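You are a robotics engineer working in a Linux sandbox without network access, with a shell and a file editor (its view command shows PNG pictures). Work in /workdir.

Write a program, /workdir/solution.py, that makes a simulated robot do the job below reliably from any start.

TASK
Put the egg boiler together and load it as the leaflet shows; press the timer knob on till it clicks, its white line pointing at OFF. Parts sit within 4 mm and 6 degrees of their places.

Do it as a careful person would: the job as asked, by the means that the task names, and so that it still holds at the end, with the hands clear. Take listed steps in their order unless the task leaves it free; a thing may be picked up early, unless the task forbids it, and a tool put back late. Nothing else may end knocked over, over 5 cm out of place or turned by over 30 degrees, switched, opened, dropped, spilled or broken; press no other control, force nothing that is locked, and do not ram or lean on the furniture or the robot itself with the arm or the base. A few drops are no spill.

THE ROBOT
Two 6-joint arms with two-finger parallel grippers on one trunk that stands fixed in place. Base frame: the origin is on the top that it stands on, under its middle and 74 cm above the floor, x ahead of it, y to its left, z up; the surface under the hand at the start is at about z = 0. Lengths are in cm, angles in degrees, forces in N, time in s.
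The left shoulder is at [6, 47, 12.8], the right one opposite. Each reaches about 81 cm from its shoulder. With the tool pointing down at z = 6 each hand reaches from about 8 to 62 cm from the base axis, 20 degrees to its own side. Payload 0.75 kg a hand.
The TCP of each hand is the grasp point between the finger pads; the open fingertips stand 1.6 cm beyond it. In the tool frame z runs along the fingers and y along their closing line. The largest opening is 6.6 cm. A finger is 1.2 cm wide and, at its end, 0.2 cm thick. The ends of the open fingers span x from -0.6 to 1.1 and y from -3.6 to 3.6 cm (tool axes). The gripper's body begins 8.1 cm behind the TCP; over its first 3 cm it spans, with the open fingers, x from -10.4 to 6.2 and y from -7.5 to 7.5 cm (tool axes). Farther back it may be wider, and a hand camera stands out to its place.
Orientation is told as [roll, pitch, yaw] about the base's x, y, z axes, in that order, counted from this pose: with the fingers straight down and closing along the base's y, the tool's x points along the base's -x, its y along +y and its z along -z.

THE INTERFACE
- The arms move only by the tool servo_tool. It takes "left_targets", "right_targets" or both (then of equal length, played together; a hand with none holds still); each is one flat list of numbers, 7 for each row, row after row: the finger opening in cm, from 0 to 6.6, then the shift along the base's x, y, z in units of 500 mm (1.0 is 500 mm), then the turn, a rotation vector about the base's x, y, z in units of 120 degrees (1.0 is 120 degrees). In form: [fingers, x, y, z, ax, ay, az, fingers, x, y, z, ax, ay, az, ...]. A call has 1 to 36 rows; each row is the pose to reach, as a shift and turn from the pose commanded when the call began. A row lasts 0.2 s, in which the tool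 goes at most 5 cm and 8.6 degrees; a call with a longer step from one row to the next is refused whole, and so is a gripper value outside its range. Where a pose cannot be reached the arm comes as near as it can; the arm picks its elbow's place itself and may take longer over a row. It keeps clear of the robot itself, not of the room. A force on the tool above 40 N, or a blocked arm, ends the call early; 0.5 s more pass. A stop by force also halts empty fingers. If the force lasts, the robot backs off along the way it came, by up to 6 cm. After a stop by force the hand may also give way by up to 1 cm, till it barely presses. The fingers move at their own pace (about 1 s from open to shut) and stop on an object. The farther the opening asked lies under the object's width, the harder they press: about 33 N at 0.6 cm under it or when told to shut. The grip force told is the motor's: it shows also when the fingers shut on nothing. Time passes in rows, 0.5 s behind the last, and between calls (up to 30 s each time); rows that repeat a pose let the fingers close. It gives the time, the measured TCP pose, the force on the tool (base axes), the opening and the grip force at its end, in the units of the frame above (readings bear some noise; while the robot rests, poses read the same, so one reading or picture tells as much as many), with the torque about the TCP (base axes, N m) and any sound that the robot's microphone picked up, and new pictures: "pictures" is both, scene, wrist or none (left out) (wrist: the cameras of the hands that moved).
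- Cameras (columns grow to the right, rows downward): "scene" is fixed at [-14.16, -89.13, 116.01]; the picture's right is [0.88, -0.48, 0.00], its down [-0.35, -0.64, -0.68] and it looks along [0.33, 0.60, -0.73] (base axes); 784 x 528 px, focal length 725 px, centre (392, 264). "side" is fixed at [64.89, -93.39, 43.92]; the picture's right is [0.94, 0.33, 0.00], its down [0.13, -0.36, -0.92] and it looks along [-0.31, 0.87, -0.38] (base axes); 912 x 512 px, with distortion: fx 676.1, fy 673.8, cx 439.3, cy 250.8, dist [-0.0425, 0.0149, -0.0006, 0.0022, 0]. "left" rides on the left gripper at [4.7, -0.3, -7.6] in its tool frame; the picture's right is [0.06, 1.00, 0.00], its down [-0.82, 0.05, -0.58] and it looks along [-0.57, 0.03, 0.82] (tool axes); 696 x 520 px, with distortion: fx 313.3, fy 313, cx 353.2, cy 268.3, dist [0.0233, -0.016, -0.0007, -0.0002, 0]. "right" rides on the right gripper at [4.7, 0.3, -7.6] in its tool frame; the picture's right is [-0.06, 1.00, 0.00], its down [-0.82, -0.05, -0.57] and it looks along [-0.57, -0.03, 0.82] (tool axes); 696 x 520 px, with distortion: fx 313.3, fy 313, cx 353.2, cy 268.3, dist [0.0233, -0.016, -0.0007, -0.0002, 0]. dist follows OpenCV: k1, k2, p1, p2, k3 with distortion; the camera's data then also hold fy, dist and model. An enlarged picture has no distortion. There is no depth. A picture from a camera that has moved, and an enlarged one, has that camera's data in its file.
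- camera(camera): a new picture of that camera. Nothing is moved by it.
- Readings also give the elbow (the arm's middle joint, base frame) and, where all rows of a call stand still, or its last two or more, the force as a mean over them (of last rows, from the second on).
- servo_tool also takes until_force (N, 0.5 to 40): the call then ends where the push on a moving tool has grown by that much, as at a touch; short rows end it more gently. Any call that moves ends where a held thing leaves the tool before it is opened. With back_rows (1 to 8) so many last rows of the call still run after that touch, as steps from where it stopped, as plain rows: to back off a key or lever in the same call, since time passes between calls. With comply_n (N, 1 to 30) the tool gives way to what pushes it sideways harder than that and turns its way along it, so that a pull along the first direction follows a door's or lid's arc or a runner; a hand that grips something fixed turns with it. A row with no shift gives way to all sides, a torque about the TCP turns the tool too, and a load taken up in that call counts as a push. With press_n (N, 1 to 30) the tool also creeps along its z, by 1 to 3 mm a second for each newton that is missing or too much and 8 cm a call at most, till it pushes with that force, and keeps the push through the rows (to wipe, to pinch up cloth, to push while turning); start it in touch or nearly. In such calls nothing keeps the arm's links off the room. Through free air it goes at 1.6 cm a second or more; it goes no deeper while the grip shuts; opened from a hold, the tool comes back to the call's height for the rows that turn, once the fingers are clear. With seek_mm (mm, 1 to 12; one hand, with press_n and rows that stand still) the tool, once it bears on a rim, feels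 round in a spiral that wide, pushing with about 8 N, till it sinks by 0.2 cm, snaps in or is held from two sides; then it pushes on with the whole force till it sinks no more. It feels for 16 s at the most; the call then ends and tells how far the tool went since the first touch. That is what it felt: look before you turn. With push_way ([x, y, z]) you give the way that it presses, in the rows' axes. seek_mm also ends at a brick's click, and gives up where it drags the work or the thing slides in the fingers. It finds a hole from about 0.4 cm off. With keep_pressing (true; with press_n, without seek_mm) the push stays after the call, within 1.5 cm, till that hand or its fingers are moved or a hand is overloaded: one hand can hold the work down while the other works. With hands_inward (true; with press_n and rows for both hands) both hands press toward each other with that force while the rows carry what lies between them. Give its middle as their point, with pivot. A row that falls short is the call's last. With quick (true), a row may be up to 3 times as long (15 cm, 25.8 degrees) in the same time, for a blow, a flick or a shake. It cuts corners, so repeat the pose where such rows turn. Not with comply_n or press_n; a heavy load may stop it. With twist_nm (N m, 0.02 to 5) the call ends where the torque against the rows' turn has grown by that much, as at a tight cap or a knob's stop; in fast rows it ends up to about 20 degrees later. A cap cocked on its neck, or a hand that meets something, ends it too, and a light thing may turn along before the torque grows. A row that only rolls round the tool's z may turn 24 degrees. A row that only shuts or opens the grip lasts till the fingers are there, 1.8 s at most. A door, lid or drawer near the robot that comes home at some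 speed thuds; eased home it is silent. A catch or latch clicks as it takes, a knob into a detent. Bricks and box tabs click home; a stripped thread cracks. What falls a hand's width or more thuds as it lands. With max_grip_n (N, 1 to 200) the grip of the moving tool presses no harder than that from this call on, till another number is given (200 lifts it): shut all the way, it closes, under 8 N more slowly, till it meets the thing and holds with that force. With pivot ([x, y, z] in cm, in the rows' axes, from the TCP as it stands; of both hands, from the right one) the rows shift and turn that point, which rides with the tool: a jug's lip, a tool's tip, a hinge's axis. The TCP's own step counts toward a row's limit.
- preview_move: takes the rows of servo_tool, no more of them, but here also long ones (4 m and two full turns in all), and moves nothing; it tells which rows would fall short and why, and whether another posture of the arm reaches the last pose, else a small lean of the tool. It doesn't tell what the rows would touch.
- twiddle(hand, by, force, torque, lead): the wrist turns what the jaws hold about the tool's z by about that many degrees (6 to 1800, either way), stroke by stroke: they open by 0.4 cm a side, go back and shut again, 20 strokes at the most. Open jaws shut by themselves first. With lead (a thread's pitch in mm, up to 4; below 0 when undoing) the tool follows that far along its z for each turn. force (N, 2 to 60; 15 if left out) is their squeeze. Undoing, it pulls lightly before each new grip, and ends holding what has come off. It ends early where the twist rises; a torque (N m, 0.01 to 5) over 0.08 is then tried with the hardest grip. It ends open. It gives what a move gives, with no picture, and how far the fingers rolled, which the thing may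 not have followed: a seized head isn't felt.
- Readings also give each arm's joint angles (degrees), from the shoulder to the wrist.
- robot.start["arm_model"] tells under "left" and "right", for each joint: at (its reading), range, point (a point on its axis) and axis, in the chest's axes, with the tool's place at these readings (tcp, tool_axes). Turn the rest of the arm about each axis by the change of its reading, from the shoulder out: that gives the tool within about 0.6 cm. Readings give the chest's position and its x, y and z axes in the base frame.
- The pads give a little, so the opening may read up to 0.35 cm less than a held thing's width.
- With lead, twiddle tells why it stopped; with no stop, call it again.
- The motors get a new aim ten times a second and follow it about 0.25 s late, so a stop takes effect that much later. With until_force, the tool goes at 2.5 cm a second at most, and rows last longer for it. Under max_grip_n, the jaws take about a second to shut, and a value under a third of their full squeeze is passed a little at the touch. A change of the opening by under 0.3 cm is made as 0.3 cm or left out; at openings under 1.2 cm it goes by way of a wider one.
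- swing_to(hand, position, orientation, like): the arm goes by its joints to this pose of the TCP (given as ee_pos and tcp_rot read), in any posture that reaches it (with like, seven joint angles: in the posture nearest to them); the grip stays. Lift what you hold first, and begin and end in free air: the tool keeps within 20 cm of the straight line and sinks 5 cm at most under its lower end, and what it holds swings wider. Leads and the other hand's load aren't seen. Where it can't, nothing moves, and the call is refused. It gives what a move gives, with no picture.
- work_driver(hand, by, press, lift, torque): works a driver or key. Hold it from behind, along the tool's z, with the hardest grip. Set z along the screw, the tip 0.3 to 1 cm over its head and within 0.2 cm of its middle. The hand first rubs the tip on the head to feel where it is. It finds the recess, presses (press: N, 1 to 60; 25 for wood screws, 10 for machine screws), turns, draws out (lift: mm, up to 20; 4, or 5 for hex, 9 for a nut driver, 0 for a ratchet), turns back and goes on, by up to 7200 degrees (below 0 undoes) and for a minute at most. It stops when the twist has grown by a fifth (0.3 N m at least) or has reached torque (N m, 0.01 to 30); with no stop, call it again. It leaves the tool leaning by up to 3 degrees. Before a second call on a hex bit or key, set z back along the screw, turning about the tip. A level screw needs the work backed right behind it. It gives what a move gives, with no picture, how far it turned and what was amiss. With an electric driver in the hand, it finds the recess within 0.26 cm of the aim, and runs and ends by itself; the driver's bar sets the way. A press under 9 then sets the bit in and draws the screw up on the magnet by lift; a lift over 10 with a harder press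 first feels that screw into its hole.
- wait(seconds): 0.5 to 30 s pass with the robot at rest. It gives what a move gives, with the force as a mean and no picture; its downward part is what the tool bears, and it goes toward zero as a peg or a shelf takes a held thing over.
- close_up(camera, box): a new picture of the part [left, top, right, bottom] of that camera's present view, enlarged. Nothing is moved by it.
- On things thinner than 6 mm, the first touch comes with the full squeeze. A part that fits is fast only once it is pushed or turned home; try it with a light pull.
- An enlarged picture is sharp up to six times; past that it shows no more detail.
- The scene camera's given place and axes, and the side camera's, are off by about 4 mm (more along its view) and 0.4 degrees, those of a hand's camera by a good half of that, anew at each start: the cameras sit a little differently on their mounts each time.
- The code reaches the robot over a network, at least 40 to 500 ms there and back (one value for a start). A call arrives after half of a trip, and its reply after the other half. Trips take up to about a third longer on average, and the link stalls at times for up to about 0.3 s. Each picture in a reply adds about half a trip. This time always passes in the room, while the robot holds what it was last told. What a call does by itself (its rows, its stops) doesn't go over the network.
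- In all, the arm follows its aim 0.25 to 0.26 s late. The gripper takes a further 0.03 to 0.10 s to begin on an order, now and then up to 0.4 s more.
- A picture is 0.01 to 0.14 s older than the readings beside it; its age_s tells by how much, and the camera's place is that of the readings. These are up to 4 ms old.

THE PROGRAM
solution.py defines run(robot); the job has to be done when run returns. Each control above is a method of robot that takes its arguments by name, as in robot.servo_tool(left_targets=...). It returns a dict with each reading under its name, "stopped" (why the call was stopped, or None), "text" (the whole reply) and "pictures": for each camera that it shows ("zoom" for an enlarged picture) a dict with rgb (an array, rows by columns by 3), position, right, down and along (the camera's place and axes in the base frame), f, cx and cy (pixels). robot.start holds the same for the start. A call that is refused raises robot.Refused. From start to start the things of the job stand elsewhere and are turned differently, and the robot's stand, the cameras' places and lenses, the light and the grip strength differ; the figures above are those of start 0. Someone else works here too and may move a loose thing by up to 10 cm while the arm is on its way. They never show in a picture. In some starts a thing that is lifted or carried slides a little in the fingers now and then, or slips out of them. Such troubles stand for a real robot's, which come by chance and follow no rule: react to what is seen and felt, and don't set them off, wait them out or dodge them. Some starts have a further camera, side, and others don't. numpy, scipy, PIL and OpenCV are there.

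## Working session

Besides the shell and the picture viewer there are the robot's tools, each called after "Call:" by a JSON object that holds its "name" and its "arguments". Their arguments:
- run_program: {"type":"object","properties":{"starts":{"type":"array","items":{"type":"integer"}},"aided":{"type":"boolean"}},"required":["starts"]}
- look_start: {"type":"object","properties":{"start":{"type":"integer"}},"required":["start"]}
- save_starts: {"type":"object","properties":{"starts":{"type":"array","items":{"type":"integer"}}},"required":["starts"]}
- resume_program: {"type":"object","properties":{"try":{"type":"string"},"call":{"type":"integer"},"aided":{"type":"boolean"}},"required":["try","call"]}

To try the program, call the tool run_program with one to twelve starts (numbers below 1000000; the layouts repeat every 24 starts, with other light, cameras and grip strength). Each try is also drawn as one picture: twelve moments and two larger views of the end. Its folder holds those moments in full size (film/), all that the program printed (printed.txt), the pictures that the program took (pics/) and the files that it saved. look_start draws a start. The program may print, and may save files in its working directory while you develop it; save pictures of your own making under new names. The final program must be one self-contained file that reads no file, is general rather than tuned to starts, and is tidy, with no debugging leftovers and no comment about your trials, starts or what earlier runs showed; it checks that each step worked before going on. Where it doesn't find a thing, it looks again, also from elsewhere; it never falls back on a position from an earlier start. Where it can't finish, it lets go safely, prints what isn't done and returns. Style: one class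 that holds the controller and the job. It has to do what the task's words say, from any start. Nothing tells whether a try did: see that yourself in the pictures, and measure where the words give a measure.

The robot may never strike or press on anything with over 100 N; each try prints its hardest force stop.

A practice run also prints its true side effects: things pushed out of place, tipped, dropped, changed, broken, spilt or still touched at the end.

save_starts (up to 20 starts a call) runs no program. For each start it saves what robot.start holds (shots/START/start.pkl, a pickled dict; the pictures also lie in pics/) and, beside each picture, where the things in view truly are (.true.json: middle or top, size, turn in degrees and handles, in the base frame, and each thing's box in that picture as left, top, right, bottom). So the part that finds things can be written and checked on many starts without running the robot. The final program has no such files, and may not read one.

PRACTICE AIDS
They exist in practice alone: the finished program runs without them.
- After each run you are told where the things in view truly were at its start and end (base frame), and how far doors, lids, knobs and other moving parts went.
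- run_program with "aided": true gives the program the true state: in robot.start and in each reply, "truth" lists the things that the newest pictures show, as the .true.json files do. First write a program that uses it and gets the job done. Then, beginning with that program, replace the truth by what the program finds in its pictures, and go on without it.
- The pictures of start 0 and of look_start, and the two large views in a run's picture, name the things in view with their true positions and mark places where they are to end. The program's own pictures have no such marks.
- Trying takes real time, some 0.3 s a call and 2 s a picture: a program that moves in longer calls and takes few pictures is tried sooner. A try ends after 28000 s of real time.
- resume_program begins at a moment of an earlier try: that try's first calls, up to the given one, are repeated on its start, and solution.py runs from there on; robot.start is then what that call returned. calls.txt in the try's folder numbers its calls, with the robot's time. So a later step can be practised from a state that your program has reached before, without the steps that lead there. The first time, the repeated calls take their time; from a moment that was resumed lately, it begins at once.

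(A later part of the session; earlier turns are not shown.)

```bash
cd /workdir; sed -n 420,800p solution.py
```

```text
        reply = self.robot.close_up(camera=camera, box=[int(round(c)) for c in (*low, *high)])
        self.listen(reply)
        shot = reply["pictures"]["zoom"]
        return {"frame": camera + " camera", "f": shot["f"], "cx": shot["cx"], "cy": shot["cy"], "size": size,
                "image": cv2.GaussianBlur(shot["rgb"].astype(np.float32), (0, 0), 1)}

    @staticmethod
    def sample(image, pixels):
        pixels = pixels.astype(np.float32)
        return cv2.remap(image, pixels[..., 0], pixels[..., 1], cv2.INTER_LINEAR, borderMode=cv2.BORDER_REPLICATE)

    def in_view(self, view, points):
        """Which points lie in the picture and behind neither gripper."""
        pixels, depth = self.project(view, points)
        free = (pixels > 4).all(-1) & (pixels < view["size"] - 5).all(-1) & (depth > 1)
        for hand in HANDS:
            to_tool = inv(self.pose(hand))
            eye, ends = (to_tool @ self.pose(view["frame"]))[:3, 3], moved(to_tool, points[free])
            blocks = gripper_blocks(self.reading[hand + "_gripper_width"])
            hidden = np.zeros(len(ends), bool)
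            for block in blocks[:4] if view["frame"].startswith(hand) else blocks:
                planes = ConvexHull(block).equations
                gap, rate = .15 - planes[:, 3] - planes[:, :3] @ eye, (ends - eye) @ planes[:, :3].T + 1e-9
                hidden |= (np.where(rate < 0, gap / rate, 0).max(1, initial=0)
                           < np.where(rate > 0, gap / rate, 1).min(1, initial=1))
            free[free] = ~hidden
        return free

    def outline(self, view, name, T, spacing=5, others=True):
        """The part's outline as it would show at T: its points, their normals and (key flag, colour, 0)."""
        eye = (inv(T) @ self.pose(view["frame"]))[:3, 3]
        found = []
        for body in SHAPES[kind_of(name)]["solids"]:
            if body["colour"] >= 0:
                points, one, two = body["edges"]
                a, b = ((eye - points) * one).sum(1), ((eye - points) * two).sum(1)
                keep = np.nonzero(a * b < 0)[0]
                cells = self.project(view, moved(T, points[keep]))[0] // spacing
                keep = keep[np.unique(cells @ (1e5, 1), return_index=True)[1]]
                normals = unit(np.abs(b[keep, None]) * one[keep] + np.abs(a[keep, None]) * two[keep])
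                found.append(np.stack([points[keep], normals, 0 * normals + (body["key"], body["colour"], 0)]))
        edge = np.concatenate(found, axis=1)
        edge = edge[:, self.in_view(view, moved(T, edge[0]))]
        # Drop what a solid hides, a clear one from close by, and what has its own colour for a background.
        start = moved(T, edge[0] + .1 * edge[1])
        ray = unit(self.pose(view["frame"])[:3, 3] - start)
        keep = np.ones(len(start), bool)
        for other in [name] + [n for n in self.known() if others and n != name]:
            model, to_part = SHAPES[kind_of(other)], inv(T if other == name else self.pose(other))
            origin, way = moved(to_part, start), ray @ to_part[:3, :3].T
            nearest = ((model["middle"] - origin) * way).sum(1)
            near = np.nonzero(keep & (norm(origin + nearest[:, None] * way - model["middle"]) < model["radius"]))[0]
            steps = nearest[near, None] + np.arange(model["radius"], -model["radius"], -.03 * spacing)
            trace = origin[near, None] + steps[..., None] * way[near, None]
            hit = np.zeros(steps.shape, int)
            for body in model["solids"]:
                if body["kind"] != "mark":
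                    inside, alike = distance(body, trace) < 0, edge[2, near, 1:2] == body["colour"]
                    if body["kind"] == "clear" and other != name:
                        alike = edge[2, near, 1:2] == WHITE
                        inside &= (np.abs(steps) < 1.5) & (alike | (steps > 0))
                    hit = np.where(inside, (1 + alike) * (body["kind"] != "hole"), hit)
            first = np.arange(len(near)), (hit > 0).argmax(1)
            keep[near] = (hit[first] == 0) | (hit[first] == 1) & (steps[first] < .3)
        return edge[:, keep]

    def trace(self, view, T, edge):
        """An outline in the picture: pixels, outward directions, and how a twist moves it outward."""
        points, camera = moved(T, edge[0]), self.pose(view["frame"])
        pixels, depth = self.project(view, points)
        out = unit(edge[1] @ T[:3, :3].T @ camera[:3, :2])
        slope = np.c_[out * view["f"], -(out * (pixels - (view["cx"], view["cy"]))).sum(1)] / depth[:, None]
        slope = slope @ camera[:3, :3].T
        return pixels, out, np.c_[np.cross(points, slope), slope]

    def best_shift(self, view, pixels, out, edge, window):
        """The shift of an outline within the window that best parts its colours, and its score."""
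        step = max(1.5, window / 12)
        grid = np.mgrid[-window:window + .1:step, -window:window + .1:step].reshape(2, -1, 1).transpose(1, 2, 0)
        inner, outer = (channels(self.sample(view["image"], pixels + grid + side * (step + 1) * out))
                        for side in (-1, 1))
        score = np.clip(((inner - outer) * WEIGHTS[edge[2, :, 1].astype(int)]).sum(2), -.1, .25).mean(1) / .25
        best = (score - .03 * norm(grid[:, 0]) / window).argmax()
        return grid[best, 0], score[best]

    def edges(self, view, pixels, out, edge, reach, shaded=False):
        """The likeliest edge across each outline point, and its strength from 0 to 1. In the hand's
        shade, white may be darker than its background."""
        steps = np.arange(-reach - 2, reach + 2.1, .5)
        line = pixels[:, None] + steps[:, None] * out[:, None]
        rgb = sum(self.sample(view["image"], line + side * out[:, None, ::-1] * (1, -1)) for side in (-2, 0, 2)) / 3
        feature = (channels(rgb) * WEIGHTS[edge[2, :, 1:2].astype(int)]).sum(2)
        drop, change, steps = (feature[:, :-4] - feature[:, 4:]) / 2, norm(rgb[:, :-4] - rgb[:, 4:]), steps[2:-2]
        if shaded:
            drop = np.maximum(drop, (edge[2, :, 1:2] == WHITE) * .4 * change / (norm(rgb[:, 2:-2]) + 20))
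        before, here, after = change[:, :-2], change[:, 1:-1], change[:, 2:]
        drop = np.where((here > before) & (here >= after), np.maximum(drop[:, 1:-1] - .006, 0), 0)
        best = (drop / (drop + .08) * np.exp(-(steps[1:-1] / reach) ** 2)).argmax(1)
        at = np.arange(len(pixels)), best
        fine = np.clip((before[at] - after[at]) / np.minimum(before[at] - 2 * here[at] + after[at], -1e-6), -1, 1)
        return pixels + (steps[best + 1] + fine / 4)[:, None] * out, drop[at] / (drop[at] + .015)

    def fit(self, view, name, keys=True, fixed=None):
        """Update the filter from the part's outline, with or without its key solids, or from a fixed one.
        Gives the share of it that the picture bears out, or None if too little of it is in view."""
        def outline():
            whole = self.outline(view, name, self.pose(name)) if fixed is None else fixed
            return whole[:, whole[2, :, 0] <= keys]

        edge, change = outline(), np.zeros(len(self.cov))
        if edge.shape[1] < 12:
            return None
        prior = inv(self.cov)
        S = self.twists(name) - self.twists(view["frame"])
        pixels, out, slope = self.trace(view, self.pose(name), edge)
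        doubt = np.sqrt(np.einsum("ij,jk,ik->i", slope, S @ self.cov @ S.T, slope)).max()
        depth = self.project(view, moved(self.pose(name), edge[0]))[1].mean()
        scale = view["f"] / depth
        shift, _ = self.best_shift(view, pixels, out, edge, min(3 * doubt + 3, (5 if name == "base" else 3) * scale))
        noise, swell = np.hypot(.5, .02 * scale), 0
        for turn, reach in enumerate(np.geomspace(np.clip(doubt, 4, max(4, .8 * scale)), 2 + noise, 6)):
            if turn in (2, 4):
                edge = outline()
                if edge.shape[1] < 12:
                    return 0
            pixels, out, _ = self.trace(view, self.pose(name), edge)
            target, strength = self.edges(view, pixels + shift * (turn == 0), out, edge, reach, depth < 20)
            S = self.twists(name) - self.twists(view["frame"])
            miss = ((pixels + shift * (turn == 0) - target) * out).sum(1) - swell
            for _ in range(3):
                weight = strength / (1 + (miss / max(noise, reach / 3)) ** 2) ** 2 * min(1, 40 / len(miss)) / noise ** 2
                pixels, _, slope = self.trace(view, self.pose(name), edge)
                miss = ((pixels - target) * out).sum(1)
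                # Blur swells or shrinks a whole outline by part of a pixel; that is estimated along.
                share = weight / (weight.sum() + 1 / SWELL ** 2)
                weighed = (slope - share @ slope).T * weight
                information = prior + S.T @ (weighed @ slope) @ S
                step = np.linalg.solve(information, -prior @ change - S.T @ (weighed @ miss))
                self.nudge(step)
                change += step
                miss += slope @ (S @ step)
                swell = share @ miss
                miss -= swell
        self.cov = inv(information)
        self.cov = (self.cov + self.cov.T) / 2
        borne, key = strength / (1 + (miss / (2 * noise)) ** 4), edge[2, :, 0] > 0
        if name in self.votes:
            self.vote(view, name, target, out, weight)
        support = min(borne.mean(), borne[key].mean() + .15) if key.sum() > 8 else borne.mean()
        return support - max(change @ prior @ change - 25, 0) / 100

    def vote(self, view, name, pixels, out, weight):
        """Add up how badly each axis explains an egg's outline. One view leaves two axes open, which
        mirror each other; the sum over several views tells them apart."""
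        rays = (pixels - (view["cx"] - .5, view["cy"] - .5)) / view["f"]
        normals = unit(np.c_[out, -(out * rays).sum(1)]) @ self.pose(view["frame"])[:3, :3].T
        cosines = np.linspace(-1, 1, 101)
        extent = (np.c_[np.sqrt(1 - cosines ** 2), cosines] @ np.transpose(EGG)).max(1)
        gaps = np.interp(AXES @ normals.T, cosines, extent)
        gaps -= gaps @ (np.linalg.pinv(normals * np.sqrt(weight)[:, None]) * np.sqrt(weight)).T @ normals.T
        pixel = norm(self.middle(name) - self.pose(view["frame"])[:3, 3]) / view["f"]
        cost = np.log(1 + gaps ** 2 / (.02 ** 2 + pixel ** 2 / 4)) @ weight * 20 / (weight.sum() + 1e-9)
        self.votes[name] = self.votes[name] + cost

    def favoured(self, name):
        """Poses of an egg where it is, with its axes in the order of the votes."""
        x, y, z = AXES[np.argsort(self.votes[name])[:150]].T
        return rigid(self.pose(name)[:3, 3]) @ about(2, np.arctan2(y, x)) @ about(1, np.arccos(z))

    def point(self, name, T):
        self.put(name, T, self.parent[name], (.08, .08, .01), .7)

    def match(self, view, name, keys=True):
        """Fit the part. An egg is then turned to the axis that its views favour, if that is another."""
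        support, votes = self.fit(view, name, keys), self.votes.get(name)
        if support and name in self.votes and votes[AXES @ self.pose(name)[:3, 2] > .98].min() > votes.min() + 1:
            self.point(name, self.favoured(name)[0])
            support, self.votes[name] = self.fit(view, name), votes
        return support

    def unsettle(self, name, shift):
        """Allow for a part's having moved by about `shift`. What stands on the table or has been seen
        to sit right keeps its height, and but for an egg it stays flat."""
        model, egg = SHAPES[kind_of(name)], kind_of(name) == "egg"
        free = self.parent[name] in HANDS or (not self.parent[name] if egg else name in self.begun - self.done)
        self.loosen(name, np.array([free or egg, free or egg, model["turns"] > 0]) * shift / model["radius"],
                    np.array([1, 1, free or .1 * egg]) * shift, model["middle"])

    def track(self, view, name):
        """Fit a known part and, if that goes poorly, once more as if it had moved. The freer a fit, the more of
        it must be borne out. Gives that share: 0 if the part is not there, None if the view cannot tell."""
        before = best = self.snapshot()
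        seen = 0
        for shift in (0, .7):
            if seen < self.enough(name) + .15:
                self.restore(before)
                if shift and name in self.votes:
                    self.point(name, self.likeliest(view, name, self.favoured(name)[:150:4], .6)[0])
                self.unsettle(name, shift)
                S = adjoint(inv(self.pose(name)))[3:] @ (self.twists(name) - self.twists(view["frame"]))
                needed = max(seen, self.enough(name) - .07) + .175 * ((S @ self.cov @ S.T).diagonal().max() > .4)
                support = self.match(view, name)
                if support is None and not shift:
                    seen = None
                    break
                if support and support > needed:
                    seen, best = support, self.snapshot()
        self.restore(best)
        return seen

    @staticmethod
    def enough(name):
        return {"ring": .3, "lid": .3, "base": .4, "egg": .5}.get(kind_of(name), .5)

    def hull(self, *names):
        return np.concatenate([moved(self.pose(name), SHAPES[kind_of(name)]["hull"]) for name in names])

    def look(self, camera, *names):
        """Take a close picture of these parts and track them; tells of the last one."""
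        view = self.picture(camera, self.hull(*names))
        return view and [self.track(view, name) for name in names][-1]

    def discover(self, view, name):
        """Search a whole picture for the part, and make sure of it in a close one."""
        before = self.snapshot()
        if not self.find(view, name):
            return False
        turned = self.pose(name) @ about(2, np.arange(0, 360, 45) * DEG)
        close = self.picture(view["frame"].split()[0], moved(turned, SHAPES[kind_of(name)]["hull"]).reshape(-1, 3))
        spot = np.r_[self.pose(name)[:2, 3], self.level(name) if self.parent[name] else 0]
        self.restore(before)
        return self.find(close, name, [spot])

    def level(self, name):
        """How much higher the part rests on the boiler than on the table; 0 before its turn has come."""
        return self.places(name)[0][2] - self.lies(name)[0, 2, 3] if name in self.begun else 0

    def spots(self, view, name, level):
        """Free places at this level at which the picture shows the part's circles, the best first."""
        cell = .25
        x, y = np.mgrid[6:68:cell, -62:62:cell]
        ground = np.dstack([x, y, np.full(x.shape, level)])
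        score, circles = 0, SHAPES[kind_of(name)]["circles"]
        for radius, height, colour, sign in circles:
            points = ground + (0, 0, height + BOARD)
            feature = channels(self.sample(view["image"], self.project(view, points)[0])) @ COLOURS[colour]
            slope = np.array(np.gradient(cv2.GaussianBlur(feature, (0, 0), 1.2)))
            free = cv2.resize(self.in_view(view, points[::4, ::4].reshape(-1, 3)).astype(float).reshape(
                points[::4, ::4].shape[:2]), feature.shape[::-1]) > .9
            slope *= free / (np.hypot(*slope) + .02)
            cells = int(radius / cell) + 5
            offsets = np.mgrid[-cells:cells + 1, -cells:cells + 1] * cell
            span = np.hypot(*offsets) + 1e-9
            ring = np.exp(-((span - radius) / .35) ** 2)
            kernels = -sign * offsets / span * ring / ring.sum() / len(circles)
            score = score + sum(cv2.filter2D(s, -1, k, borderType=cv2.BORDER_CONSTANT) for s, k in zip(slope, kernels))
        peaks = (score == cv2.dilate(score, np.ones((11, 11)))) & (score > .15)
        if level:
            peaks &= norm(ground[..., :2] - self.places(name)[0][:2]) < 11
        for other in self.known():
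            if self.parent[other] not in HANDS and (kind_of(other) == kind_of(name) or not level):
                peaks &= norm(ground[..., :2] - self.middle(other)[:2]) > .55 * SHAPES[kind_of(other)]["radius"] + 1
        return list(ground[peaks][np.argsort(-score[peaks])][:4])

    def lies(self, name):
        """The ways in which a loose part may rest, as poses over a point of the table."""
        if kind_of(name) == "egg":
            lying = along(2, 2.3) @ about(2, np.arange(0, 360, 20) * DEG) @ about(1, 90 * DEG)
            return np.concatenate([along(2, [3, 4.2]), lying])
        return along(2, [0 if name == "base" else .7])

    def put_loose(self, name, T, level=0):
        """Enter a part that rests at about T, on the table or, higher up, on the boiler."""
        support = SEATS[kind_of(name)][0] if level else None
        if kind_of(name) == "egg":
            self.put(name, T, support, (.2, .2, .01), 1)
            self.votes[name] = (3. * (np.abs(AXES[:, 2] - .65) < .3) + 5 * (AXES[:, 2] < -.35)) * (not level)
        else:
            tilt, height = {"base": (.1, .03), "ring": (4, .4), "lid": (4, .4)}.get(
                name, (6, .6) if name in self.begun else (.5, .4))
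            self.put(name, T, support, (tilt * DEG, tilt * DEG, .15 if SHAPES[kind_of(name)]["turns"] else .01),
                     (2, 2, height))

    def likeliest(self, view, name, poses, slip):
        """These poses of the part, ordered by how well the picture shows it, or else its key solids,
        within `slip` cm of them."""
        scores, keyed = np.zeros(len(poses)), SHAPES[kind_of(name)]["turns"]
        for i, T in enumerate(poses):
            edge = self.outline(view, name, T, 8, others=False)
            edge = edge[:, edge[2, :, 0] > 0] if keyed else edge
            if edge.shape[1] > 2:
                scale = view["f"] / self.project(view, T[None, :3, 3])[1][0]
                pixels, out, _ = self.trace(view, T, edge)
                scores[i] = self.best_shift(view, pixels, out, edge, max(slip * scale, 1.5))[1]
                scores[i] = (scores[i] - .3) * len(pixels) if keyed else scores[i]
        return poses[np.argsort(-scores)]

    def find(self, view, name, spots=None):
        """Search a picture for a part whose place is not known. All over the picture its round body is
        sought; at given spots its turn is found too."""
        self.forget(name)
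        before, best = self.snapshot(), (self.enough(name) + (.1 if kind_of(name) == "egg" else .05), None)
        turns, closely = SHAPES[kind_of(name)]["turns"], spots is not None
        twins = [other for other in self.known() if kind_of(other) == kind_of(name)]
        if not closely:
            spots = [spot for level in {0, self.level(name)} for spot in self.spots(view, name, level)]
        for spot in spots:
            for T in self.likeliest(view, name, rigid(spot) @ self.lies(name), .6)[:2]:
                self.put_loose(name, T, spot[2])
                support = self.match(view, name, keys=False)
                if turns and closely and support:
                    turned = self.pose(name) @ about(2, np.arange(0, 360 / turns, 3) * DEG)
                    T = self.likeliest(view, name, turned, .1)[0]
                    self.restore(before)
                    self.put_loose(name, T, spot[2])
                    support = self.fit(view, name)
                if (support and support > best[0] and self.shown(view, name, closely) > .7
                        and not any(norm(self.middle(name) - self.middle(twin)) < 3 for twin in twins)):
                    best = support, self.snapshot()
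                self.restore(before)
        if best[1]:
            self.restore(best[1])
        return bool(best[1])

    def shown(self, view, name, keys=True):
        """The share of the part's solids, of the key ones or of the others, that lies in the picture's free area."""
        groups = [[body["edges"][0, ::5] for body in SHAPES[kind_of(name)]["solids"] if body["key"] == key]
                  for key in {False, keys}]
        return min(self.in_view(view, moved(self.pose(name), np.concatenate(group))).mean()
                   for group in groups if group)

    def find_fingers(self, hand):
        """Learn from the open fingertips how the camera sits on its hand."""
        eye, pieces = self.local[hand + " camera"][:3, 3], []
        for side in (1, -1):
            corners = np.array([(1.15, .74, .6), (.9, .17, 1.6), (.9, 0, 1.6), (-.08, 0, 1.6), (-.5, .115, .6)])
            corners = (corners + (0, self.reading[hand + "_gripper_width"] / 2, 0)) * (1, side, 1)
            for a, b in zip(corners[[0, 2, 3]], corners[[1, 3, 4]]):
                points = a + np.linspace(.15, .85, 10)[:, None] * (b - a)
                normals = unit(np.cross(b - a, points - eye))
                normals *= np.sign(normals @ (a - corners.mean(0)))[:, None]
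                pieces.append([points, normals, 0 * points + (0, list(COLOURS).index("black"), 0)])
        edge = np.concatenate(pieces, axis=1)
        view, before = self.picture(hand, moved(self.pose(hand), edge[0]), .8), self.snapshot()
        if self.fit(view, hand, fixed=edge) < .6:
            self.restore(before)
            return False
        return True

    # ------------------------------------------------------------ moving

    def listen(self, reply):
        """The knob snaps on, and pops when it comes off again."""
        for sound in re.findall("snap|click|pop", str(reply.get("heard"))):
            self.clicked = sound != "pop"

    def note(self, reply):
        """Take in a reply's readings. What the arm's model misses fades as the arm moves on."""
        self.reading = reply
        self.listen(reply)
        for hand in HANDS:
            q = self.read_joints(hand)
            travel = norm(q - self.joints[hand])
            self.joints[hand] = q
            if travel > .3 * DEG:
                kept = .9 * np.exp(-travel / (60 * DEG))
                self.local[hand] = rigid(kept * self.local[hand][:3, 3], kept * turn_of(self.local[hand]))
                self.cov[self.slot[hand]] *= kept
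                self.cov[:, self.slot[hand]] *= kept
                self.loosen(hand, .2 * DEG * np.sqrt(1 - kept ** 2), .1 * np.sqrt(1 - kept ** 2))

    def follow(self, hand, path, rest=1, **options):
        """Drive through joint readings, one a row. Each joint's aim leads it by its sag and its play,
        which makes up for weight and friction. Tells whether the arm got through."""
        last, slack, aims = self.joints[hand], self.slack[hand], []
        origin = last + slack
        for q in path:
            going = np.abs(q - last) > .04 * DEG
            slack, last = np.where(going, np.sign(q - last) * self.play, slack), np.where(going, q, last)
            aims.append(last + slack)
        poses = self.chain(hand, np.array([origin] + aims + aims[-1:] * rest) + self.sag)[-1]
```

```bash
cd /workdir; sed -n 800,1130p solution.py
```

```text
        poses = self.chain(hand, np.array([origin] + aims + aims[-1:] * rest) + self.sag)[-1]
        while len(poses) > 1:
            turns = turn_of(poses[1:37] @ inv(poses[0]))
            count = int(np.cumprod(norm(turns) < 150 * DEG).sum())
            rows = np.c_[np.full(count, self.opening[hand]), (poses[1:count + 1, :3, 3] - poses[0, :3, 3]) / 50,
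                         turns[:count] / (120 * DEG)]
            self.note(self.robot.servo_tool(**{hand + "_targets": rows.ravel().tolist()}, **options))
            poses = poses[count:]
            if self.reading["stopped"] or norm((self.chain(hand, self.joints[hand])[-1] - poses[0])[:3, 3]) > 4:
                self.slack[hand] = np.zeros(6)
                return False
        self.slack[hand] = np.clip(aims[-1] - self.joints[hand], -self.play, self.play)
        return True

    def paced(self, hand, waypoints, pace):
        """Rows along a line of joint waypoints, at most `pace` cm apart and eased at both ends."""
        line = np.concatenate([np.linspace(a, b, 12, endpoint=False) for a, b in zip(waypoints, waypoints[1:])]
                              + [waypoints[-1:]])
        poses = self.chain(hand, line)[-1]
        length = np.r_[0, np.cumsum(np.maximum.reduce([
            norm(np.diff(poses[:, :3, 3], axis=0)) / pace, norm(turn_of(poses[1:] @ inv(poses[:-1]))) / (7 * DEG),
            np.abs(np.diff(line, axis=0)).max(1) / (9 * DEG)]) + 1e-9)]
        count = int(length[-1]) + (3 if length[-1] > 1 else 1)
        speed = np.minimum(1, np.minimum(np.arange(1, count + 1), np.arange(count, 0, -1)) / 3 + .1)
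        marks = np.cumsum(speed) / speed.sum() * length[-1]
        return np.transpose([np.interp(marks, length, column) for column in line.T])

    def straight(self, hand, start, end):
        """Joint waypoints along a straight line of the tool."""
        share = np.linspace(0, 1, 7)[:, None]
        poses = rigid(turn=share * turn_of(end @ inv(start))) @ start
        poses[:, :3, 3] = start[:3, 3] + share * (end - start)[:3, 3]
        return self.solve(hand, poses)

    def viewpoint(self, hand, target, span, slant=0., swing=0.):
        """The tool pose that shows the target from `span` away in the part of the picture that the
        fingers leave free, as near as may be to this slant from upright and swing from the arm's heading."""
        heading = np.arctan2(*(target - self.shoulder[hand])[1::-1])
        slants, swings = (a.ravel() for a in np.meshgrid(np.arange(0, 76, 5) * DEG, np.arange(-90, 91, 15) * DEG))
        poses = (rigid(target) @ about(2, heading + swings) @ about(1, np.pi - slants) @ along(2, -span)
                 @ about(1, 15 * DEG) @ rigid(-self.local[hand + " camera"][:3, 3]))
        cost = self.strain(hand, poses) + 3 * np.abs(slants - slant) + np.abs(swings - swing)
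        return poses[cost.argmin()]

    def clearance(self, points, ignore=()):
        """The distance from points to the nearest thing that stands on the table, up to 3 cm."""
        x, y, z = np.moveaxis(points, -1, 0)
        gap = np.minimum(3, np.maximum(.8 * (55.5 + .72 * z - x), np.abs(y) - 30))  # the leaflet's room
        gap = np.minimum(gap, np.hypot(x, y) - 7)  # the trunk
        for shoulder in self.shoulder.values():
            span = norm(points[..., :2] - shoulder[:2])
            gap = np.minimum(gap, np.minimum(span - 4.5, np.maximum(span - 6.6, z - 8.2)))
        for name in self.known():
            model = SHAPES[kind_of(name)]
            if name not in ignore and not self.carried(name):
                near = norm(points - self.middle(name)) < model["radius"] + 3
                if near.any():
                    local, own = moved(inv(self.pose(name)), points[near]), 3
                    for body in model["solids"]:
                        if body["kind"] != "mark":
                            own = (np.maximum(own, -distance(body, local)) if body["kind"] == "hole"
                                   else np.minimum(own, distance(body, local)))
                    gap[near] = np.minimum(gap[near], own)
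        return gap

    def room(self, poses, opening, ignore=()):
        """The gripper's clearance at these tool poses. Only its fingertips may come near the boards."""
        cloud = gripper_cloud(opening)
        points = moved(poses, cloud)
        floor = np.interp(cloud[:, 2], (-3, 0, 1.6), (2.4, .3, -.5))
        return np.minimum(self.clearance(points, ignore), points[..., 2] - floor).min(-1)

    def held(self, hand):
        return next((name for name in self.known() if self.parent[name] == hand), None)

    def raised(self, hand, poses, lifts):
        """Joint readings for these poses when lifted, drawn in as far as the arm's reach needs."""
        poses = along(2, lifts) @ poses
        wrist = moved(poses, np.array([[0, 0, -self.links[2]]]))[:, 0] - self.shoulder[hand]
        return np.clip(self.solve(hand, rigid(-wrist * np.maximum(1 - 58 / norm(wrist), 0)[:, None]) @ poses),
                       *self.limits.T)

    def foot_gap(self, hand, poses):
        """How far the gripper stays, as the arm reads it, from the zone round its foot that the robot keeps out of."""
        points = moved(self.chain(hand, self.solve(hand, poses))[-1], gripper_cloud(6.6))
        return norm(np.maximum(np.abs(points - self.shoulder[hand] * (1, 1, 0)) - (3.2, 2.4, 3.9), 0)).min(-1) - 8.3

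    def berth(self, hand, poses):
        """The clearance of the gripper and its load at these poses, and the height of their lowest point."""
        load = self.held(hand)
        other = moved(self.pose(other_of(hand)), np.array([(0, 0, -4), (-2, 0, -11), (0, 0, -20)]))
        opening = GRIPS[kind_of(load)].width if load else self.opening[hand]
        points = moved(poses, gripper_cloud(opening))
        gaps = np.minimum(self.room(poses, opening), self.foot_gap(hand, poses) + 1)
        if load:
            carried = moved(poses @ self.local[load], SHAPES[kind_of(load)]["hull"])
            points, gaps = np.hstack([points, carried]), np.minimum(gaps, self.clearance(carried).min(1))
        return np.minimum(gaps, norm(points[:, ::5, None] - other).min((1, 2)) - 8), points[..., 2].min(1)

    def tool_poses(self, hand, readings):
        return self.chain(hand, readings + self.offset[hand])[-1] @ self.local[hand]

    def low_way(self, hand, T):
        """Joint waypoints that go round things rather than over them, low over the table where there is room."""
        shift = (T - self.pose(hand))[:3, 3]
        line = self.tool_poses(hand, np.linspace(self.joints[hand], self.solve(hand, T), int(norm(shift) / 3.5) + 2))
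        sides, heights = (a.reshape(-1, 1) for a in np.meshgrid(np.arange(-18, 19, 3), (3.8, 6, 8.5, 11, 13.5)))
        offsets = sides * unit(np.cross(shift, (0, 0, 1))) + heights * (0, 0, 1)
        stations = [rigid(offsets - (0, 0, lowest)) @ middle for middle, lowest in zip(line, self.berth(hand, line)[1])]
        trails, totals = line[None, :1], np.zeros(1)
        for poses in stations[1:] + [T[None]]:
            steps = totals + (norm(poses[:, None, :3, 3] - trails[:, -1, :3, 3]) / 5.5) ** 4
            gaps, lowest = self.berth(hand, poses)
            totals = steps.min(1) + self.strain(hand, poses) + 5 * np.maximum(2.8 - gaps, 0) ** 2 + 2 * (lowest > 4)
            trails = np.concatenate([trails[steps.argmin(1)], poses[:, None]], axis=1)
        return np.clip(self.solve(hand, trails[0]), *self.limits.T)

    def ways(self, hand, T):
        """Yields joint waypoints to a pose, the lowest first, with the clearance and the height to keep between
        their ends. What a fall would break or upset is carried low; all else passes over whatever may have been
        moved unseen."""
        if kind_of(self.held(hand) or "") in ("egg", "knob"):
            yield self.low_way(hand, T), 1.5, 3
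        for lifts in sorted(((a, b) for a in (0, 3, 7, 12, 20) for b in (0, 3, 7, 12, 20)), key=sum):
            raised = self.raised(hand, np.array([self.pose(hand), T]), lifts)[np.array(lifts) > 0]
            yield np.array([self.joints[hand], *raised, self.solve(hand, T)]), 2, 11

    def way(self, hand, T):
        """The first of the ways that clears everything, or else the one that comes nearest to that."""
        best = -np.inf, None
        for waypoints, margin, height in self.ways(hand, T):
            poses = self.tool_poses(hand, np.r_[waypoints[:1], self.paced(hand, waypoints, 1.5)])
            (gaps, lowest), from_ends = self.berth(hand, poses), poses[:, None, :3, 3] - poses[[0, -1], :3, 3]
            wanted = np.minimum(margin, (np.minimum(gaps[[0, -1]], 1) - .2 + .25 * norm(from_ends)).min(1))
            floor = np.minimum(height, (lowest[[0, -1]] - .5 + .5 * norm(from_ends[..., :2])).min(1))
            spare = min((gaps - wanted).min(), (lowest - floor).min() / 4)
            if spare > best[0] + .05:
                best = spare, waypoints
            if spare >= 0:
                break
        return best[1]

    def drive(self, hand, waypoints, pace, rest=1):
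        through = self.follow(hand, self.paced(hand, waypoints, pace), rest)
        if self.reading["stopped"]:
            raise Setback(f"the {hand} arm was stopped: {self.reading['stopped']}")
        return through

    def travel(self, hand, T, pace=4):
        """Go to a pose by the joints; an arm that falls short on the way sets out again from there."""
        for _ in range(3):
            if self.drive(hand, self.way(hand, T), pace, 2):
                break

    def glide(self, hand, T, tolerance=.12, tries=5, pace=1.2):
        """Go a short way straight to a pose, and correct what is left until the tool is within the tolerance.
        Gives up, with False, where the tool comes to bear on something."""
        if self.miss(hand, T) > 7:
            raise Setback(f"the {hand} hand is not where it should be")
        for _ in range(tries):
            if self.miss(hand, T) > tolerance:
                self.drive(hand, self.straight(hand, self.pose(hand), T), pace)
                if self.reading[hand + "_force"][2] > 11 and self.pose(hand)[2, 3] > T[2, 3] + .1:
                    return False
        return True

    def miss(self, hand, T):
        """How far the fingers, or the middle of what they hold, are from where they would be at T."""
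        load, now = self.held(hand), self.pose(hand)
        point = self.local[load][:, 3] if load else np.array([0, 0, 1, 1])
        return max(norm(((now - T) @ point)[:3] * (1, 1, .6)), 3 * norm(turn_of(inv(T) @ now)))

    def fingers(self, hand, opening, force=200):
        self.opening[hand] = opening
        self.follow(hand, [self.joints[hand]], rest=2, max_grip_n=force)
        return self.reading[hand + "_gripper_width"]

    def park(self, hand):
        side = np.sign(self.shoulder[hand][1])
        T = rigid(self.shoulder[hand] + (20, -4 * side, 15)) @ about(2, -.2 * side) @ about(1, np.pi)
        if self.miss(hand, T) > 3:
            self.travel(hand, T)

    # ------------------------------------------------------------ planning

    def places(self, name):
        """The free places for the part. The one that it is at comes first, then the farthest from the
        arm, which would be hard to fill later."""
        support, places = SEATS[kind_of(name)]
        at = {n: self.pose(n)[:3, 3] for n in self.known() if kind_of(n) == kind_of(name)}
        side = np.sign(sum(point[1] for n, point in at.items() if n not in self.done))
        shoulder = self.shoulder["left" if side > 0 else "right"]
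        return sorted((p for p in moved(self.pose(support), np.array(places, float))
                       if all(norm(p - point) > 2 for n, point in at.items() if n != name)),
                      key=lambda p: (norm(p - at.get(name, 0)) > 2, -norm(p - shoulder)))

    def drift(self, kind, place):
        """How far the play of the parts under it has carried a place aside."""
        base = self.pose("base")
        offsets = moved(inv(base), place[None])[:, :2] - np.array(SEATS[kind][1])[:, :2]
        return base[:3, :2] @ offsets[norm(offsets).argmin()]

    def seats(self, name, place):
        """The poses in which the part may end at that place."""
        turns = SHAPES[kind_of(name)]["turns"] or 36
        poses = self.pose("base") @ about(2, np.arange(turns) * 2 * np.pi / turns)
        poses[:, :3, 3] = place
        return poses

    def stops(self, name):
        """Poses in which the part can be set down to be gripped anew: an egg leaning in a hole of its
        rack, the knob turned round where it stands or before the base, where both hands reach it."""
        T, turns = self.pose(name), about(2, np.arange(0, 360, 20) * DEG)
        if kind_of(name) == "egg":
            leans = DEG * np.array([25, 45, 65, 90])
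            leans = leans[(leans < max(lean_of(T) - 15 * DEG, 26 * DEG)) | (lean_of(T) > 75 * DEG)]
            tilted = along(0, -.5 * np.sin(1.75 * leans)) @ about(1, -leans) @ about(2, -np.arctan2(T[2, 1], T[2, 0]))
            return (rigid(self.places(name))[:, None, None] @ turns[:, None] @ tilted).reshape(-1, 4, 4)
        spots = [T[:3, 3]]
        if name == "knob":
            front = self.pose("base")[:3, 3] + [(-18, 0, 0), (-18, 4, 0), (-18, -4, 0)]
            spots += list(front[self.clearance(front + (0, 0, 1.5), [name]) > 2.5])
        return (rigid(spots)[:, None] @ turns).reshape(-1, 4, 4)

    def grasps(self, name, T):
        """Tool poses in the frame of a part that rests at T, and how much each is disliked. The fingers close
        on the level; so they may take a lying egg askew or by its ends."""
        grip = GRIPS[kind_of(name)]
        frame = along(2, grip.z)
        if kind_of(name) == "egg":
            frame = inv(T) @ rigid((T @ frame)[:3, 3]) @ about(2, np.arctan2(T[1, 2], T[0, 2]))
        shares = np.linspace(-1, 1, 25)
        swings, leans = np.arange(0, 360, 10) * DEG, shares * (1 + np.abs(shares)) / 2 * grip.lean * DEG
        swing, lean, side = (a.ravel() for a in np.meshgrid(swings, leans, np.unique([grip.r, -grip.r])))
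        poses = frame @ about(2, swing) @ along(1, side) @ about(1, np.pi - lean) @ rigid((-.35, 0, grip.reach - 1.6))
        skew = np.abs(poses[:, 2, 1])
        dislike = 12 * np.minimum(skew, .55) ** 2
        for tried in self.tried:
            apart = norm(turn_of(T @ poses @ inv(tried))) / .4 + norm((T @ poses - tried)[:, :3, 3]) / 4
            dislike += 3 * np.exp(-apart ** 2)
        keep = (skew < .55) | (skew > .93)
        return poses[keep], dislike[keep]

    def awkwardness(self, hand, poses, above, behind):
        """The cost of gripping or letting go at these poses, and of the ways there from above and behind."""
        ways = sum(self.strain(hand, way, True) for way in (along(2, above) @ poses, poses @ along(2, -behind)))
        lean, skew = lean_of(poses @ about(1, np.pi)), poses[..., 2, 1]
        return self.strain(hand, poses) + .3 * ways + lean ** 2 / 2 + 15 * skew ** 2

    def crowding(self, hand, name, T, opening):
        """The cost of a tool pose's nearness to other things, also on the ways there from behind and from above."""
        key = hand, opening, (T * 50).round().astype(int).tobytes()
        if key not in self.gaps:
            gap = self.foot_gap(hand, T) / 1.3
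            if gap > -.1:
                gap = min(gap, self.room(T @ along(2, [0, -2, -5]), opening, [name]).min())
            if gap > -.1:
                gap = min(gap, self.room(along(2, [0, 1, 2, 3, 4]) @ T, .93 * GRIPS[kind_of(name)].width, [name]).min())
            self.gaps[key] = 4 * max(1 - gap, 0) ** 2 + 15 * max(.1 - gap, 0) if gap > -.1 else np.inf
        return self.gaps[key]

    def plans(self, name, T, goals, hands=HANDS, limit=20):
        """Yields (cost, hand, index of the goal, grasp) that take the part from T to a goal, the best first.
        Without T the part is in the hand already."""
        grip, ready = GRIPS[kind_of(name)], []
        grasps, dislike = (inv(self.local[name])[None], 0) if T is None else self.grasps(name, T)
        places = goals[:, None] @ grasps
        cost = np.array([dislike + self.awkwardness(hand, places, grip.above, 4) for hand in hands])
        if T is not None:  # leave some reach to spare, since a part never lies in the fingers quite as planned
            cost += [self.awkwardness(hand, T @ grasps, 3, 6) + 3 * np.isinf(self.strain(hand, along(2, .7) @ places))
                     for hand in hands]
        for h, goal, grasp in zip(*np.unravel_index(np.argsort(cost, axis=None)[:(cost < limit).sum()], cost.shape)):
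            total = cost[h, goal, grasp]
            while ready and ready[0][0] <= total:
                *best, index = heapq.heappop(ready)
                yield *best, grasps[index]
            if T is not None:
                total += self.crowding(hands[h], name, T @ grasps[grasp], grip.come)
            if total < limit:
                total += self.crowding(hands[h], name, places[goal, grasp], grip.go)
            if total < limit:
                heapq.heappush(ready, (total, hands[h], goal, grasp))
        yield from ((*best, grasps[index]) for *best, index in sorted(ready))

    def deepened(self, name, hand, grasp, goal):
        """The grasp pushed on as far as there is room, so that it still holds if the part slides a little."""
        grip = GRIPS[kind_of(name)]
        depths = np.linspace(0, grip.deeper, 7)
        grasps = grasp @ along(2, depths)
        costs = [max(self.crowding(hand, name, self.pose(name) @ deeper, grip.come),
                     self.crowding(hand, name, goal @ deeper, grip.go)) for deeper in grasps]
        return grasps[np.argmin(costs - 6 * depths)]

    def route(self, name):
        """The next move for the part: (hand, grasp, stop), with no stop where it goes straight to its seat."""
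        seats, stops, self.gaps, weighed = self.seats(name, self.places(name)[0]), self.stops(name), {}, {}
        (least, hand, k, grasp), stop = next(self.plans(name, self.pose(name), seats), (np.inf, None, 0, None)), None
        awkward = least > 4 and not self.fast(name)
        for cost, first_hand, j, first_grasp in self.plans(name, self.pose(name), stops) if awkward else ():
            if cost + 3 > least or np.isfinite(list(weighed.values())).sum() > 7:
                break
            if j not in weighed:
                onward = self.seats(name, stops[j, :3, 3]) if kind_of(name) == "egg" else seats
                weighed[j] = next(self.plans(name, stops[j], onward, limit=14), (np.inf,))[0]
                if cost + weighed[j] + 2 < least:
                    least, hand, grasp, stop = cost + weighed[j] + 2, first_hand, first_grasp, stops[j]
        if not hand:
            raise Setback(f"no grasp brings the {name} to its place")
        return hand, self.deepened(name, hand, grasp, seats[k] if stop is None else stop), stop

    # ------------------------------------------------------------ the job

    def scan(self, camera):
        """Track the loose parts in a whole picture, and search it for those that are missing."""
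        view = self.picture(camera)
        for name in sorted(PARTS, key=lambda n: (n not in self.local, "rack" not in n)):
            if name not in self.local:
                if name != "dish" or "base" in self.local:  # the base's bare floor looks like the dish
                    self.discover(view, name)
            elif name in self.known() and not self.parent[name] and self.shown(view, name) > .9:
                before = self.snapshot()
                seen = self.look(camera, name) if kind_of(name) == "egg" else self.track(view, name)
                if seen == 0 and not self.discover(view, name):
                    self.restore(before)

    def survey(self):
        """Look the table over with both hands, which also calibrates them; each time from other sides."""
        turn, self.surveys = (0, 30, -30)[self.surveys % 3], self.surveys + 1
        for hand in HANDS:
            self.park(hand)
        for hand in HANDS:
```

```bash
cd /workdir; sed -n 1130,1460p solution.py
```

```text
        for hand in HANDS:
            side = np.sign(self.shoulder[hand][1])
            for x, y, slant, swing in ((37, 0, 25, 15), (27, 22, 5, 0), (23, 38, 0, 45), (46, 36, 15, -45),
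                                       (44, 16, 25, 0), (50, 2, 35, -45)):
                self.travel(hand, self.viewpoint(hand, np.array([x, y * side, 0]), 38, (slant + abs(turn) / 2) * DEG,
                                                 (swing + turn) * side * DEG))
                if y == 0 and not turn:
                    self.find_fingers(hand)
                self.scan(hand)
            self.park(hand)

    def locate(self, name):
        """Find a part anew: from above its last place and from two sides, then all over the table."""
        if name in self.known():
            near = self.middle(name)
            hand = min(HANDS, key=lambda h: norm(self.pose(h)[:3, 3] - near) + norm(self.shoulder[h] - near))
            near[2] = min(near[2], 6 * (norm(near[:2] - self.middle("base")[:2]) < 12))
            self.forget(name)
            for slant, swing in ((10, 0), (30, 45), (30, -45)):
                self.travel(hand, self.viewpoint(hand, near, 38, slant * DEG, swing * DEG))
                if self.discover(self.picture(hand), name):
                    return
        self.survey()
        if name not in self.local:
            raise Setback(f"the {name} is nowhere to be seen")

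    def watch(self, like, *names):
        """Track parts like this one, and what they are to rest on, with both hands' cameras. Gives for
        each how well the better picture shows it."""
        support = SEATS[kind_of(like)][0]
        seen = dict.fromkeys(("base", support, *names), 0)
        self.unsettle(support, .01 if support == "base" else .06)
        for hand in HANDS:
            view = self.picture(hand, self.hull(*seen))
            seen = {name: max(best, view and self.track(view, name) or 0) for name, best in seen.items()}
        return seen

    def look_out(self, hand, target, span, slant):
        T = self.viewpoint(hand, target + (0, 0, 2), span, slant * DEG)
        if self.miss(hand, T) > 4:
            self.travel(hand, T)

    def stand_by(self, hand, name, goal):
        """Have the other hand watch the boiler, or keep out of the way if this one's goal is on its side."""
        support, places = SEATS[kind_of(name)]
        middle = moved(self.pose(support), np.array(places, float)).mean(0)
        if (goal[1, 3] - middle[1]) * np.sign(self.shoulder[hand][1]) > -7:
            self.look_out(other_of(hand), middle, 36, 55)
        else:
            self.park(other_of(hand))

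    def approach(self, name):
        """Bring a hand before the part, planning anew until a close look bears the plan out."""
        for _ in range(5):
            hand, grasp, stop = self.route(name)
            self.hand, planned = hand, self.pose(name)
            self.tried.append(planned @ grasp)
            self.stand_by(hand, name, planned)
            self.travel(hand, planned @ grasp @ along(2, -6))
            self.unsettle(name, .1)
            if not self.look(hand, name):
                self.locate(name)
            elif (norm(turn_of(inv(planned) @ self.pose(name))) < 8 * DEG
                  and norm((planned - self.pose(name))[:3, 3]) < 1.5):
                return hand, grasp, stop
            else:
                self.tried.pop()
        raise Setback(f"the {name} is not seen from close by")

    def gripping(self, hand, name):
        """Whether the fingers stand at the part's width, and not shut on nothing."""
        opening, width = self.reading[hand + "_gripper_width"], GRIPS[kind_of(name)].width
        return max(width - .6, .1) < opening < width + (1.7 if kind_of(name) == "egg" else .6)

    def pick(self, name, hand, grasp):
        """Take the part up with this grasp and learn how it lies in the fingers."""
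        grip = GRIPS[kind_of(name)]
        self.opening[hand] = grip.come
        self.begun.add(name)
        self.glide(hand, self.pose(name) @ grasp @ along(2, -2.5), .25)
        self.unsettle(name, .05)
        if not self.look(hand, name):
            raise Setback(f"the {name} is not where it was")
        self.glide(hand, self.pose(name) @ grasp)
        if self.miss(hand, self.pose(name) @ grasp) > .5:
            raise Setback(f"the hand does not get to the {name}")
        self.fingers(hand, 0, grip.force)
        if not self.gripping(hand, name):
            raise Setback(f"the fingers missed the {name}")
        tool, T = self.pose(hand), self.pose(name)
        self.source = tool, self.hull(name)[:, 2].min()
        T = tool @ along(1, -(inv(tool) @ T @ grasp)[1, 3]) @ inv(tool) @ T
        self.put(name, T, hand, (1.5 if name == "knob" else 3) * DEG, .15, grasp[:3, 3])
        self.votes.pop(name, None)
        if not self.fast(name):
            self.glide(hand, along(2, 3) @ self.pose(hand), 1)
        self.look(hand, name)

    def place(self, name, hand, stop):
        """Carry the held part to its seat, or to a stop on the way there, and let go of it."""
        kind, self.gaps = kind_of(name), {}
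        grip, support, place = GRIPS[kind], SEATS[kind][0], self.places(name)[0]
        if stop is None:  # the part's own play makes up for some of its place's drift
            goals = self.seats(name, place - self.drift(kind, place) * (0 if kind == "egg" else .4))
        else:
            goals = stop[None]
        plan = next(self.plans(name, None, along(2, .3) @ goals, [hand]), None)
        if not plan:
            raise Setback(f"the {name} cannot be brought to its place")
        seat, pressed = inv(self.pose(support)) @ goals[plan[2]], name == "knob" and stop is None
        hover, tolerance = (0, .07) if kind in ("egg", "knob") else (.15, .15)

        def aim(height, aside=(0, 0)):
            return rigid((*aside, height)) @ self.pose(support) @ seat @ inv(self.local[name])

        def check():
            """Tells how far the part's highest corner is over its place."""
            self.unsettle(name, .05)
            seen = self.watch(name, name)
            if not seen[name] or not self.gripping(hand, name):
                raise Setback(f"the {name} is not seen in the fingers")
            if not seen["base"] and not seen[support]:
                raise Setback("the boiler is not where it was")
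            return (self.hull(name) - moved(self.pose(support) @ seat, SHAPES[kind]["hull"]))[:, 2].max()

        def lower(aside):
            free = self.glide(hand, aim(grip.enters + 1), .3, 1, .6)
            check()
            if not (free and self.glide(hand, aim(grip.enters, aside), .1, 5, .6)):
                raise Setback(f"something is in the way of the {name}")
            self.glide(hand, aim(max(hover, .1), aside), 0, 1, .6)
            if pressed:
                self.press(hand, aim(0, aside), 7)
            return check() < .45 + hover + .1 * (kind == "egg")

        if not self.fast(name):
            self.travel(hand, aim(grip.above), grip.pace)
            self.stand_by(hand, name, goals[plan[2]])
            check()
            if not any(lower(aside) for aside in PROBES):
                raise Setback(f"the {name} does not go in")
        self.glide(hand, aim(hover), tolerance, 2 if hover else 4, .6)
        self.put(name, self.pose(support) @ seat, support, 2 * DEG, (.2, .2, .1))
        if kind == "egg":
            self.put(name, self.pose(name), support, (.1, .1, .01), .06 if stop is None else .3, (0, 0, -.65))
            self.votes[name] = 6. * (AXES @ self.pose(name)[:3, 2] < .9)
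        self.let_go(hand, max(grip.go, self.reading[hand + "_gripper_width"] + .5))

    def press(self, hand, T, force):
        """Push straight down at the pose T with about this force, and ease off again. Each joint is aimed
        as far beyond as its softness needs, so that nothing is pushed sideways."""
        q = self.solve(hand, T)
        frames = self.chain(hand, q)
        tip = moved(frames[-1], TIP[None])[0]
        levers = np.array([np.cross(F[:3, axis], tip - F[:3, 3])[2] for F, axis in zip(frames, JOINT_AXES)])
        shares = np.r_[np.linspace(0, 1, 7), 1, 1, 1, np.linspace(1, 0, 5)]
        self.follow(hand, q - shares[:, None] * force * levers / self.stiffness)

    def press_home(self):
        """Press on the knob's top with the shut fingers, as upright as the arm can, harder each time till it clicks."""
        top = moved(self.pose("knob"), np.array([[0, 0, 1.8]]))[0]
        leans, rolls = (a.ravel() for a in np.meshgrid(np.arange(0, 41, 4) * DEG, np.arange(0, 360, 15) * DEG))
        choices = []
        for hand in HANDS:
            heading = np.arctan2(*(top - self.shoulder[hand])[1::-1])
            poses = rigid(top) @ about(2, heading) @ about(1, np.pi - leans) @ about(2, rolls) @ rigid(-TIP)
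            cost = (self.strain(hand, poses) + self.strain(hand, along(2, 4) @ poses, True) + 5 * leans ** 2
                    + 5 * np.abs(poses[:, 2, 0]) + 8 * np.maximum(1 - self.room(poses, 0, ["knob"]), 0) ** 2)
            choices.append((cost.min() + .3 * (hand != self.hand), hand, inv(self.pose("knob")) @ poses[cost.argmin()]))
        _, self.hand, touch = min(choices)
        hand = self.hand
        self.stand_by(hand, "knob", self.pose("knob"))
        self.travel(hand, along(2, 4) @ self.pose("knob") @ touch)
        self.watch("knob", "knob")
        T = self.pose("knob") @ touch
        self.fingers(hand, 0)
        for force in (25, 35, 45, 55):
            if not self.clicked:
                self.glide(hand, along(2, .8) @ T, .15)
                self.glide(hand, along(2, .1) @ T, .15, 2, .6)
                self.press(hand, T, force)
        self.glide(hand, along(2, 3) @ T, 1)
        self.opening[hand] = 6.6

    def fast(self, name):
        """Whether this is the knob and has clicked on, so that it may be turned but not lifted."""
        return name == "knob" and self.clicked

    def loose(self, name):
        return name == "knob" and not self.clicked

    def let_go(self, hand, opening):
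        self.fingers(hand, min(opening, 6.6))
        self.glide(hand, self.pose(hand) @ along(2, -4), 1, 2)
        self.opening[hand] = 6.6

    def put_back(self, hand):
        """After a setback, set down what is still held where it came from, and draw the hand back."""
        name = self.held(hand)
        if name and self.gripping(hand, name) and not self.fast(name):
            T, level = self.source
            T = along(2, max(level - moved(T @ self.local[name], SHAPES[kind_of(name)]["hull"])[:, 2].min(), 0)) @ T
            if self.miss(hand, T) > 4:
                self.glide(hand, along(2, 3) @ self.pose(hand), 1, 1)
                self.stand_by(hand, name, T)
                self.travel(hand, along(2, 3) @ T, GRIPS[kind_of(name)].pace)
            with suppress(Setback):
                self.glide(hand, along(2, .2) @ T, .2, 2, .6)
        if name:
            self.put_loose(name, self.pose(name))
        if self.opening[hand] < 6.6:
            self.let_go(hand, GRIPS[kind_of(name)].come if name else self.reading[hand + "_gripper_width"] + 2)

    def move(self, name):
        """Bring the part to its place, or a step nearer to it, and see where it has come to rest."""
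        hand, grasp, stop = self.approach(name)
        self.pick(name, hand, grasp)
        self.place(name, hand, stop)
        self.review(name, hand)
        if self.loose(name) and self.misfit(name) < .8:
            self.press_home()
            self.review(name, self.hand)

    def review(self, name, hand):
        """Look at the boiler and the parts of this kind on it, from further sides if one doesn't show."""
        names = [n for n in self.known() if kind_of(n) == kind_of(name) and self.parent[n]]
        self.done -= set(names)
        for other in names:
            if other != name:
                self.loosen(other, (.03, .03, 0), .01, (0, 0, -.65))
        unseen, target = ["base", *names], np.mean([self.pose(n)[:3, 3] for n in names or ["base"]], 0)
        for span, slant in ((28, 30), (34, 55), (32, 5)):
            if unseen:
                self.look_out(hand, target, span, slant)
                seen = self.watch(name, *names)
                unseen = [n for n in unseen if seen[n] <= (n != "base") * (self.enough(n) + .1)]
        for other in unseen:
            self.locate(other)

    def recover(self, name):
        """After a setback, free the hand and see where the part, the boiler and its top layer are."""
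        self.put_back(self.hand)
        if "base" not in self.local:
            self.locate("base")
        self.locate(name)
        self.review(name, self.hand)
        beneath = self.beneath(kind_of(name))
        if beneath and beneath[-1] != SEATS[kind_of(name)][0]:
            self.done -= set(beneath)
            for other in beneath:
                self.unsettle(other, .3)
            self.review(beneath[-1], self.hand)

    def beneath(self, kind):
        """The parts put in last before this kind, with their rack, while they can still be got at."""
        before = kind_of(PARTS[PARTS.index(parts_of(kind)[0]) - 1])
        covered = any(self.parent.get(name) not in (None, *HANDS) for name in parts_of(kind))
        if before == "base" or covered and kind not in ("egg", "cup"):
            return []
        return [SEATS[before][0]] * (before in ("egg", "cup")) + parts_of(before)

    def misfit(self, name):
        """How far the part is from its place, on what it rests on and on the base, where 1 is the 4 mm
        or 6 degrees that are allowed. A rack's holes count too."""
        if name not in self.known() or self.parent[name] in (None, *HANDS):
            return np.inf
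        kind, T, place = kind_of(name), self.pose(name), self.places(name)[0]
        seats = self.seats(name, place)
        turn = norm(turn_of(inv(T) @ seats)).min() if SHAPES[kind]["turns"] else lean_of(inv(seats[0]) @ T)
        off = self.middle(name) - moved(seats[0], SHAPES[kind]["middle"][None])[0]
        offs = [off] + [off + self.drift(kind, place)] * (kind != "egg")
        if "rack" in name:
            load = name.split()[0]
            offs += [self.drift(load, hole) for hole in moved(T, np.array(SEATS[load][1]))]
        return max(norm(np.array(offs)).max() / .4, turn / (6 * DEG))

    def install(self, kind):
        """Seat all the parts of one kind, and again what has come out of place under them. The margin
        asked for shrinks with each further try. Eggs that lie come first, while there is room to raise them."""
        names, troubled, self.tried, surveys = parts_of(kind), None, [], self.surveys
        while True:
            for other in [] if troubled else self.beneath(kind):
                if self.misfit(other) > (1.3 if other == "ring" else 1) or self.loose(other):
                    self.install(kind_of(other))
                self.done.add(other)
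            self.done -= set(names)
            self.done |= {n for n in names if not self.loose(n)
                          and self.misfit(n) < np.interp(self.tries[n], (0, 3, 9), (.55, .85, 1))}
            left = [n for n in names if n not in self.done]
            if not troubled and not left:
                return
            name = troubled or max(left, key=lambda n: 99 if n not in self.known() else
                                   50 * (lean_of(self.pose(n)) > .3) - norm(self.middle(n) - self.middle("base")))
            self.tries[name] += 1
            if self.tries[name] > 12 or name not in self.known() and self.surveys > surveys + 2:
                self.done.discard(name)
                raise Setback(f"the {name} could not be seated")
            try:
                if troubled or name not in self.known():
                    self.recover(name)
                else:
                    self.move(name)
                troubled = None
            except Exception as setback:
                print(f"Trying again: {setback}.")
                troubled = name

    def assemble(self):
        for kind in SEATS:
            if not any(kind_of(name) == kind for name in self.done):
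                self.install(kind)

    def run(self):
        clear_up = [lambda: self.put_back(self.hand), *(partial(self.park, hand) for hand in HANDS)]
        for step in (self.survey, self.assemble, *clear_up):
            try:
                step()
            except Exception as setback:
                print(f"Stopping: {setback}.")
        left = [name for name in PARTS[1:] if name not in self.done]
        print("Not in place: " + ", ".join(left) + "." if left else "The egg boiler is put together and loaded.")


def run(robot):
    EggBoilerJob(robot).run()
```

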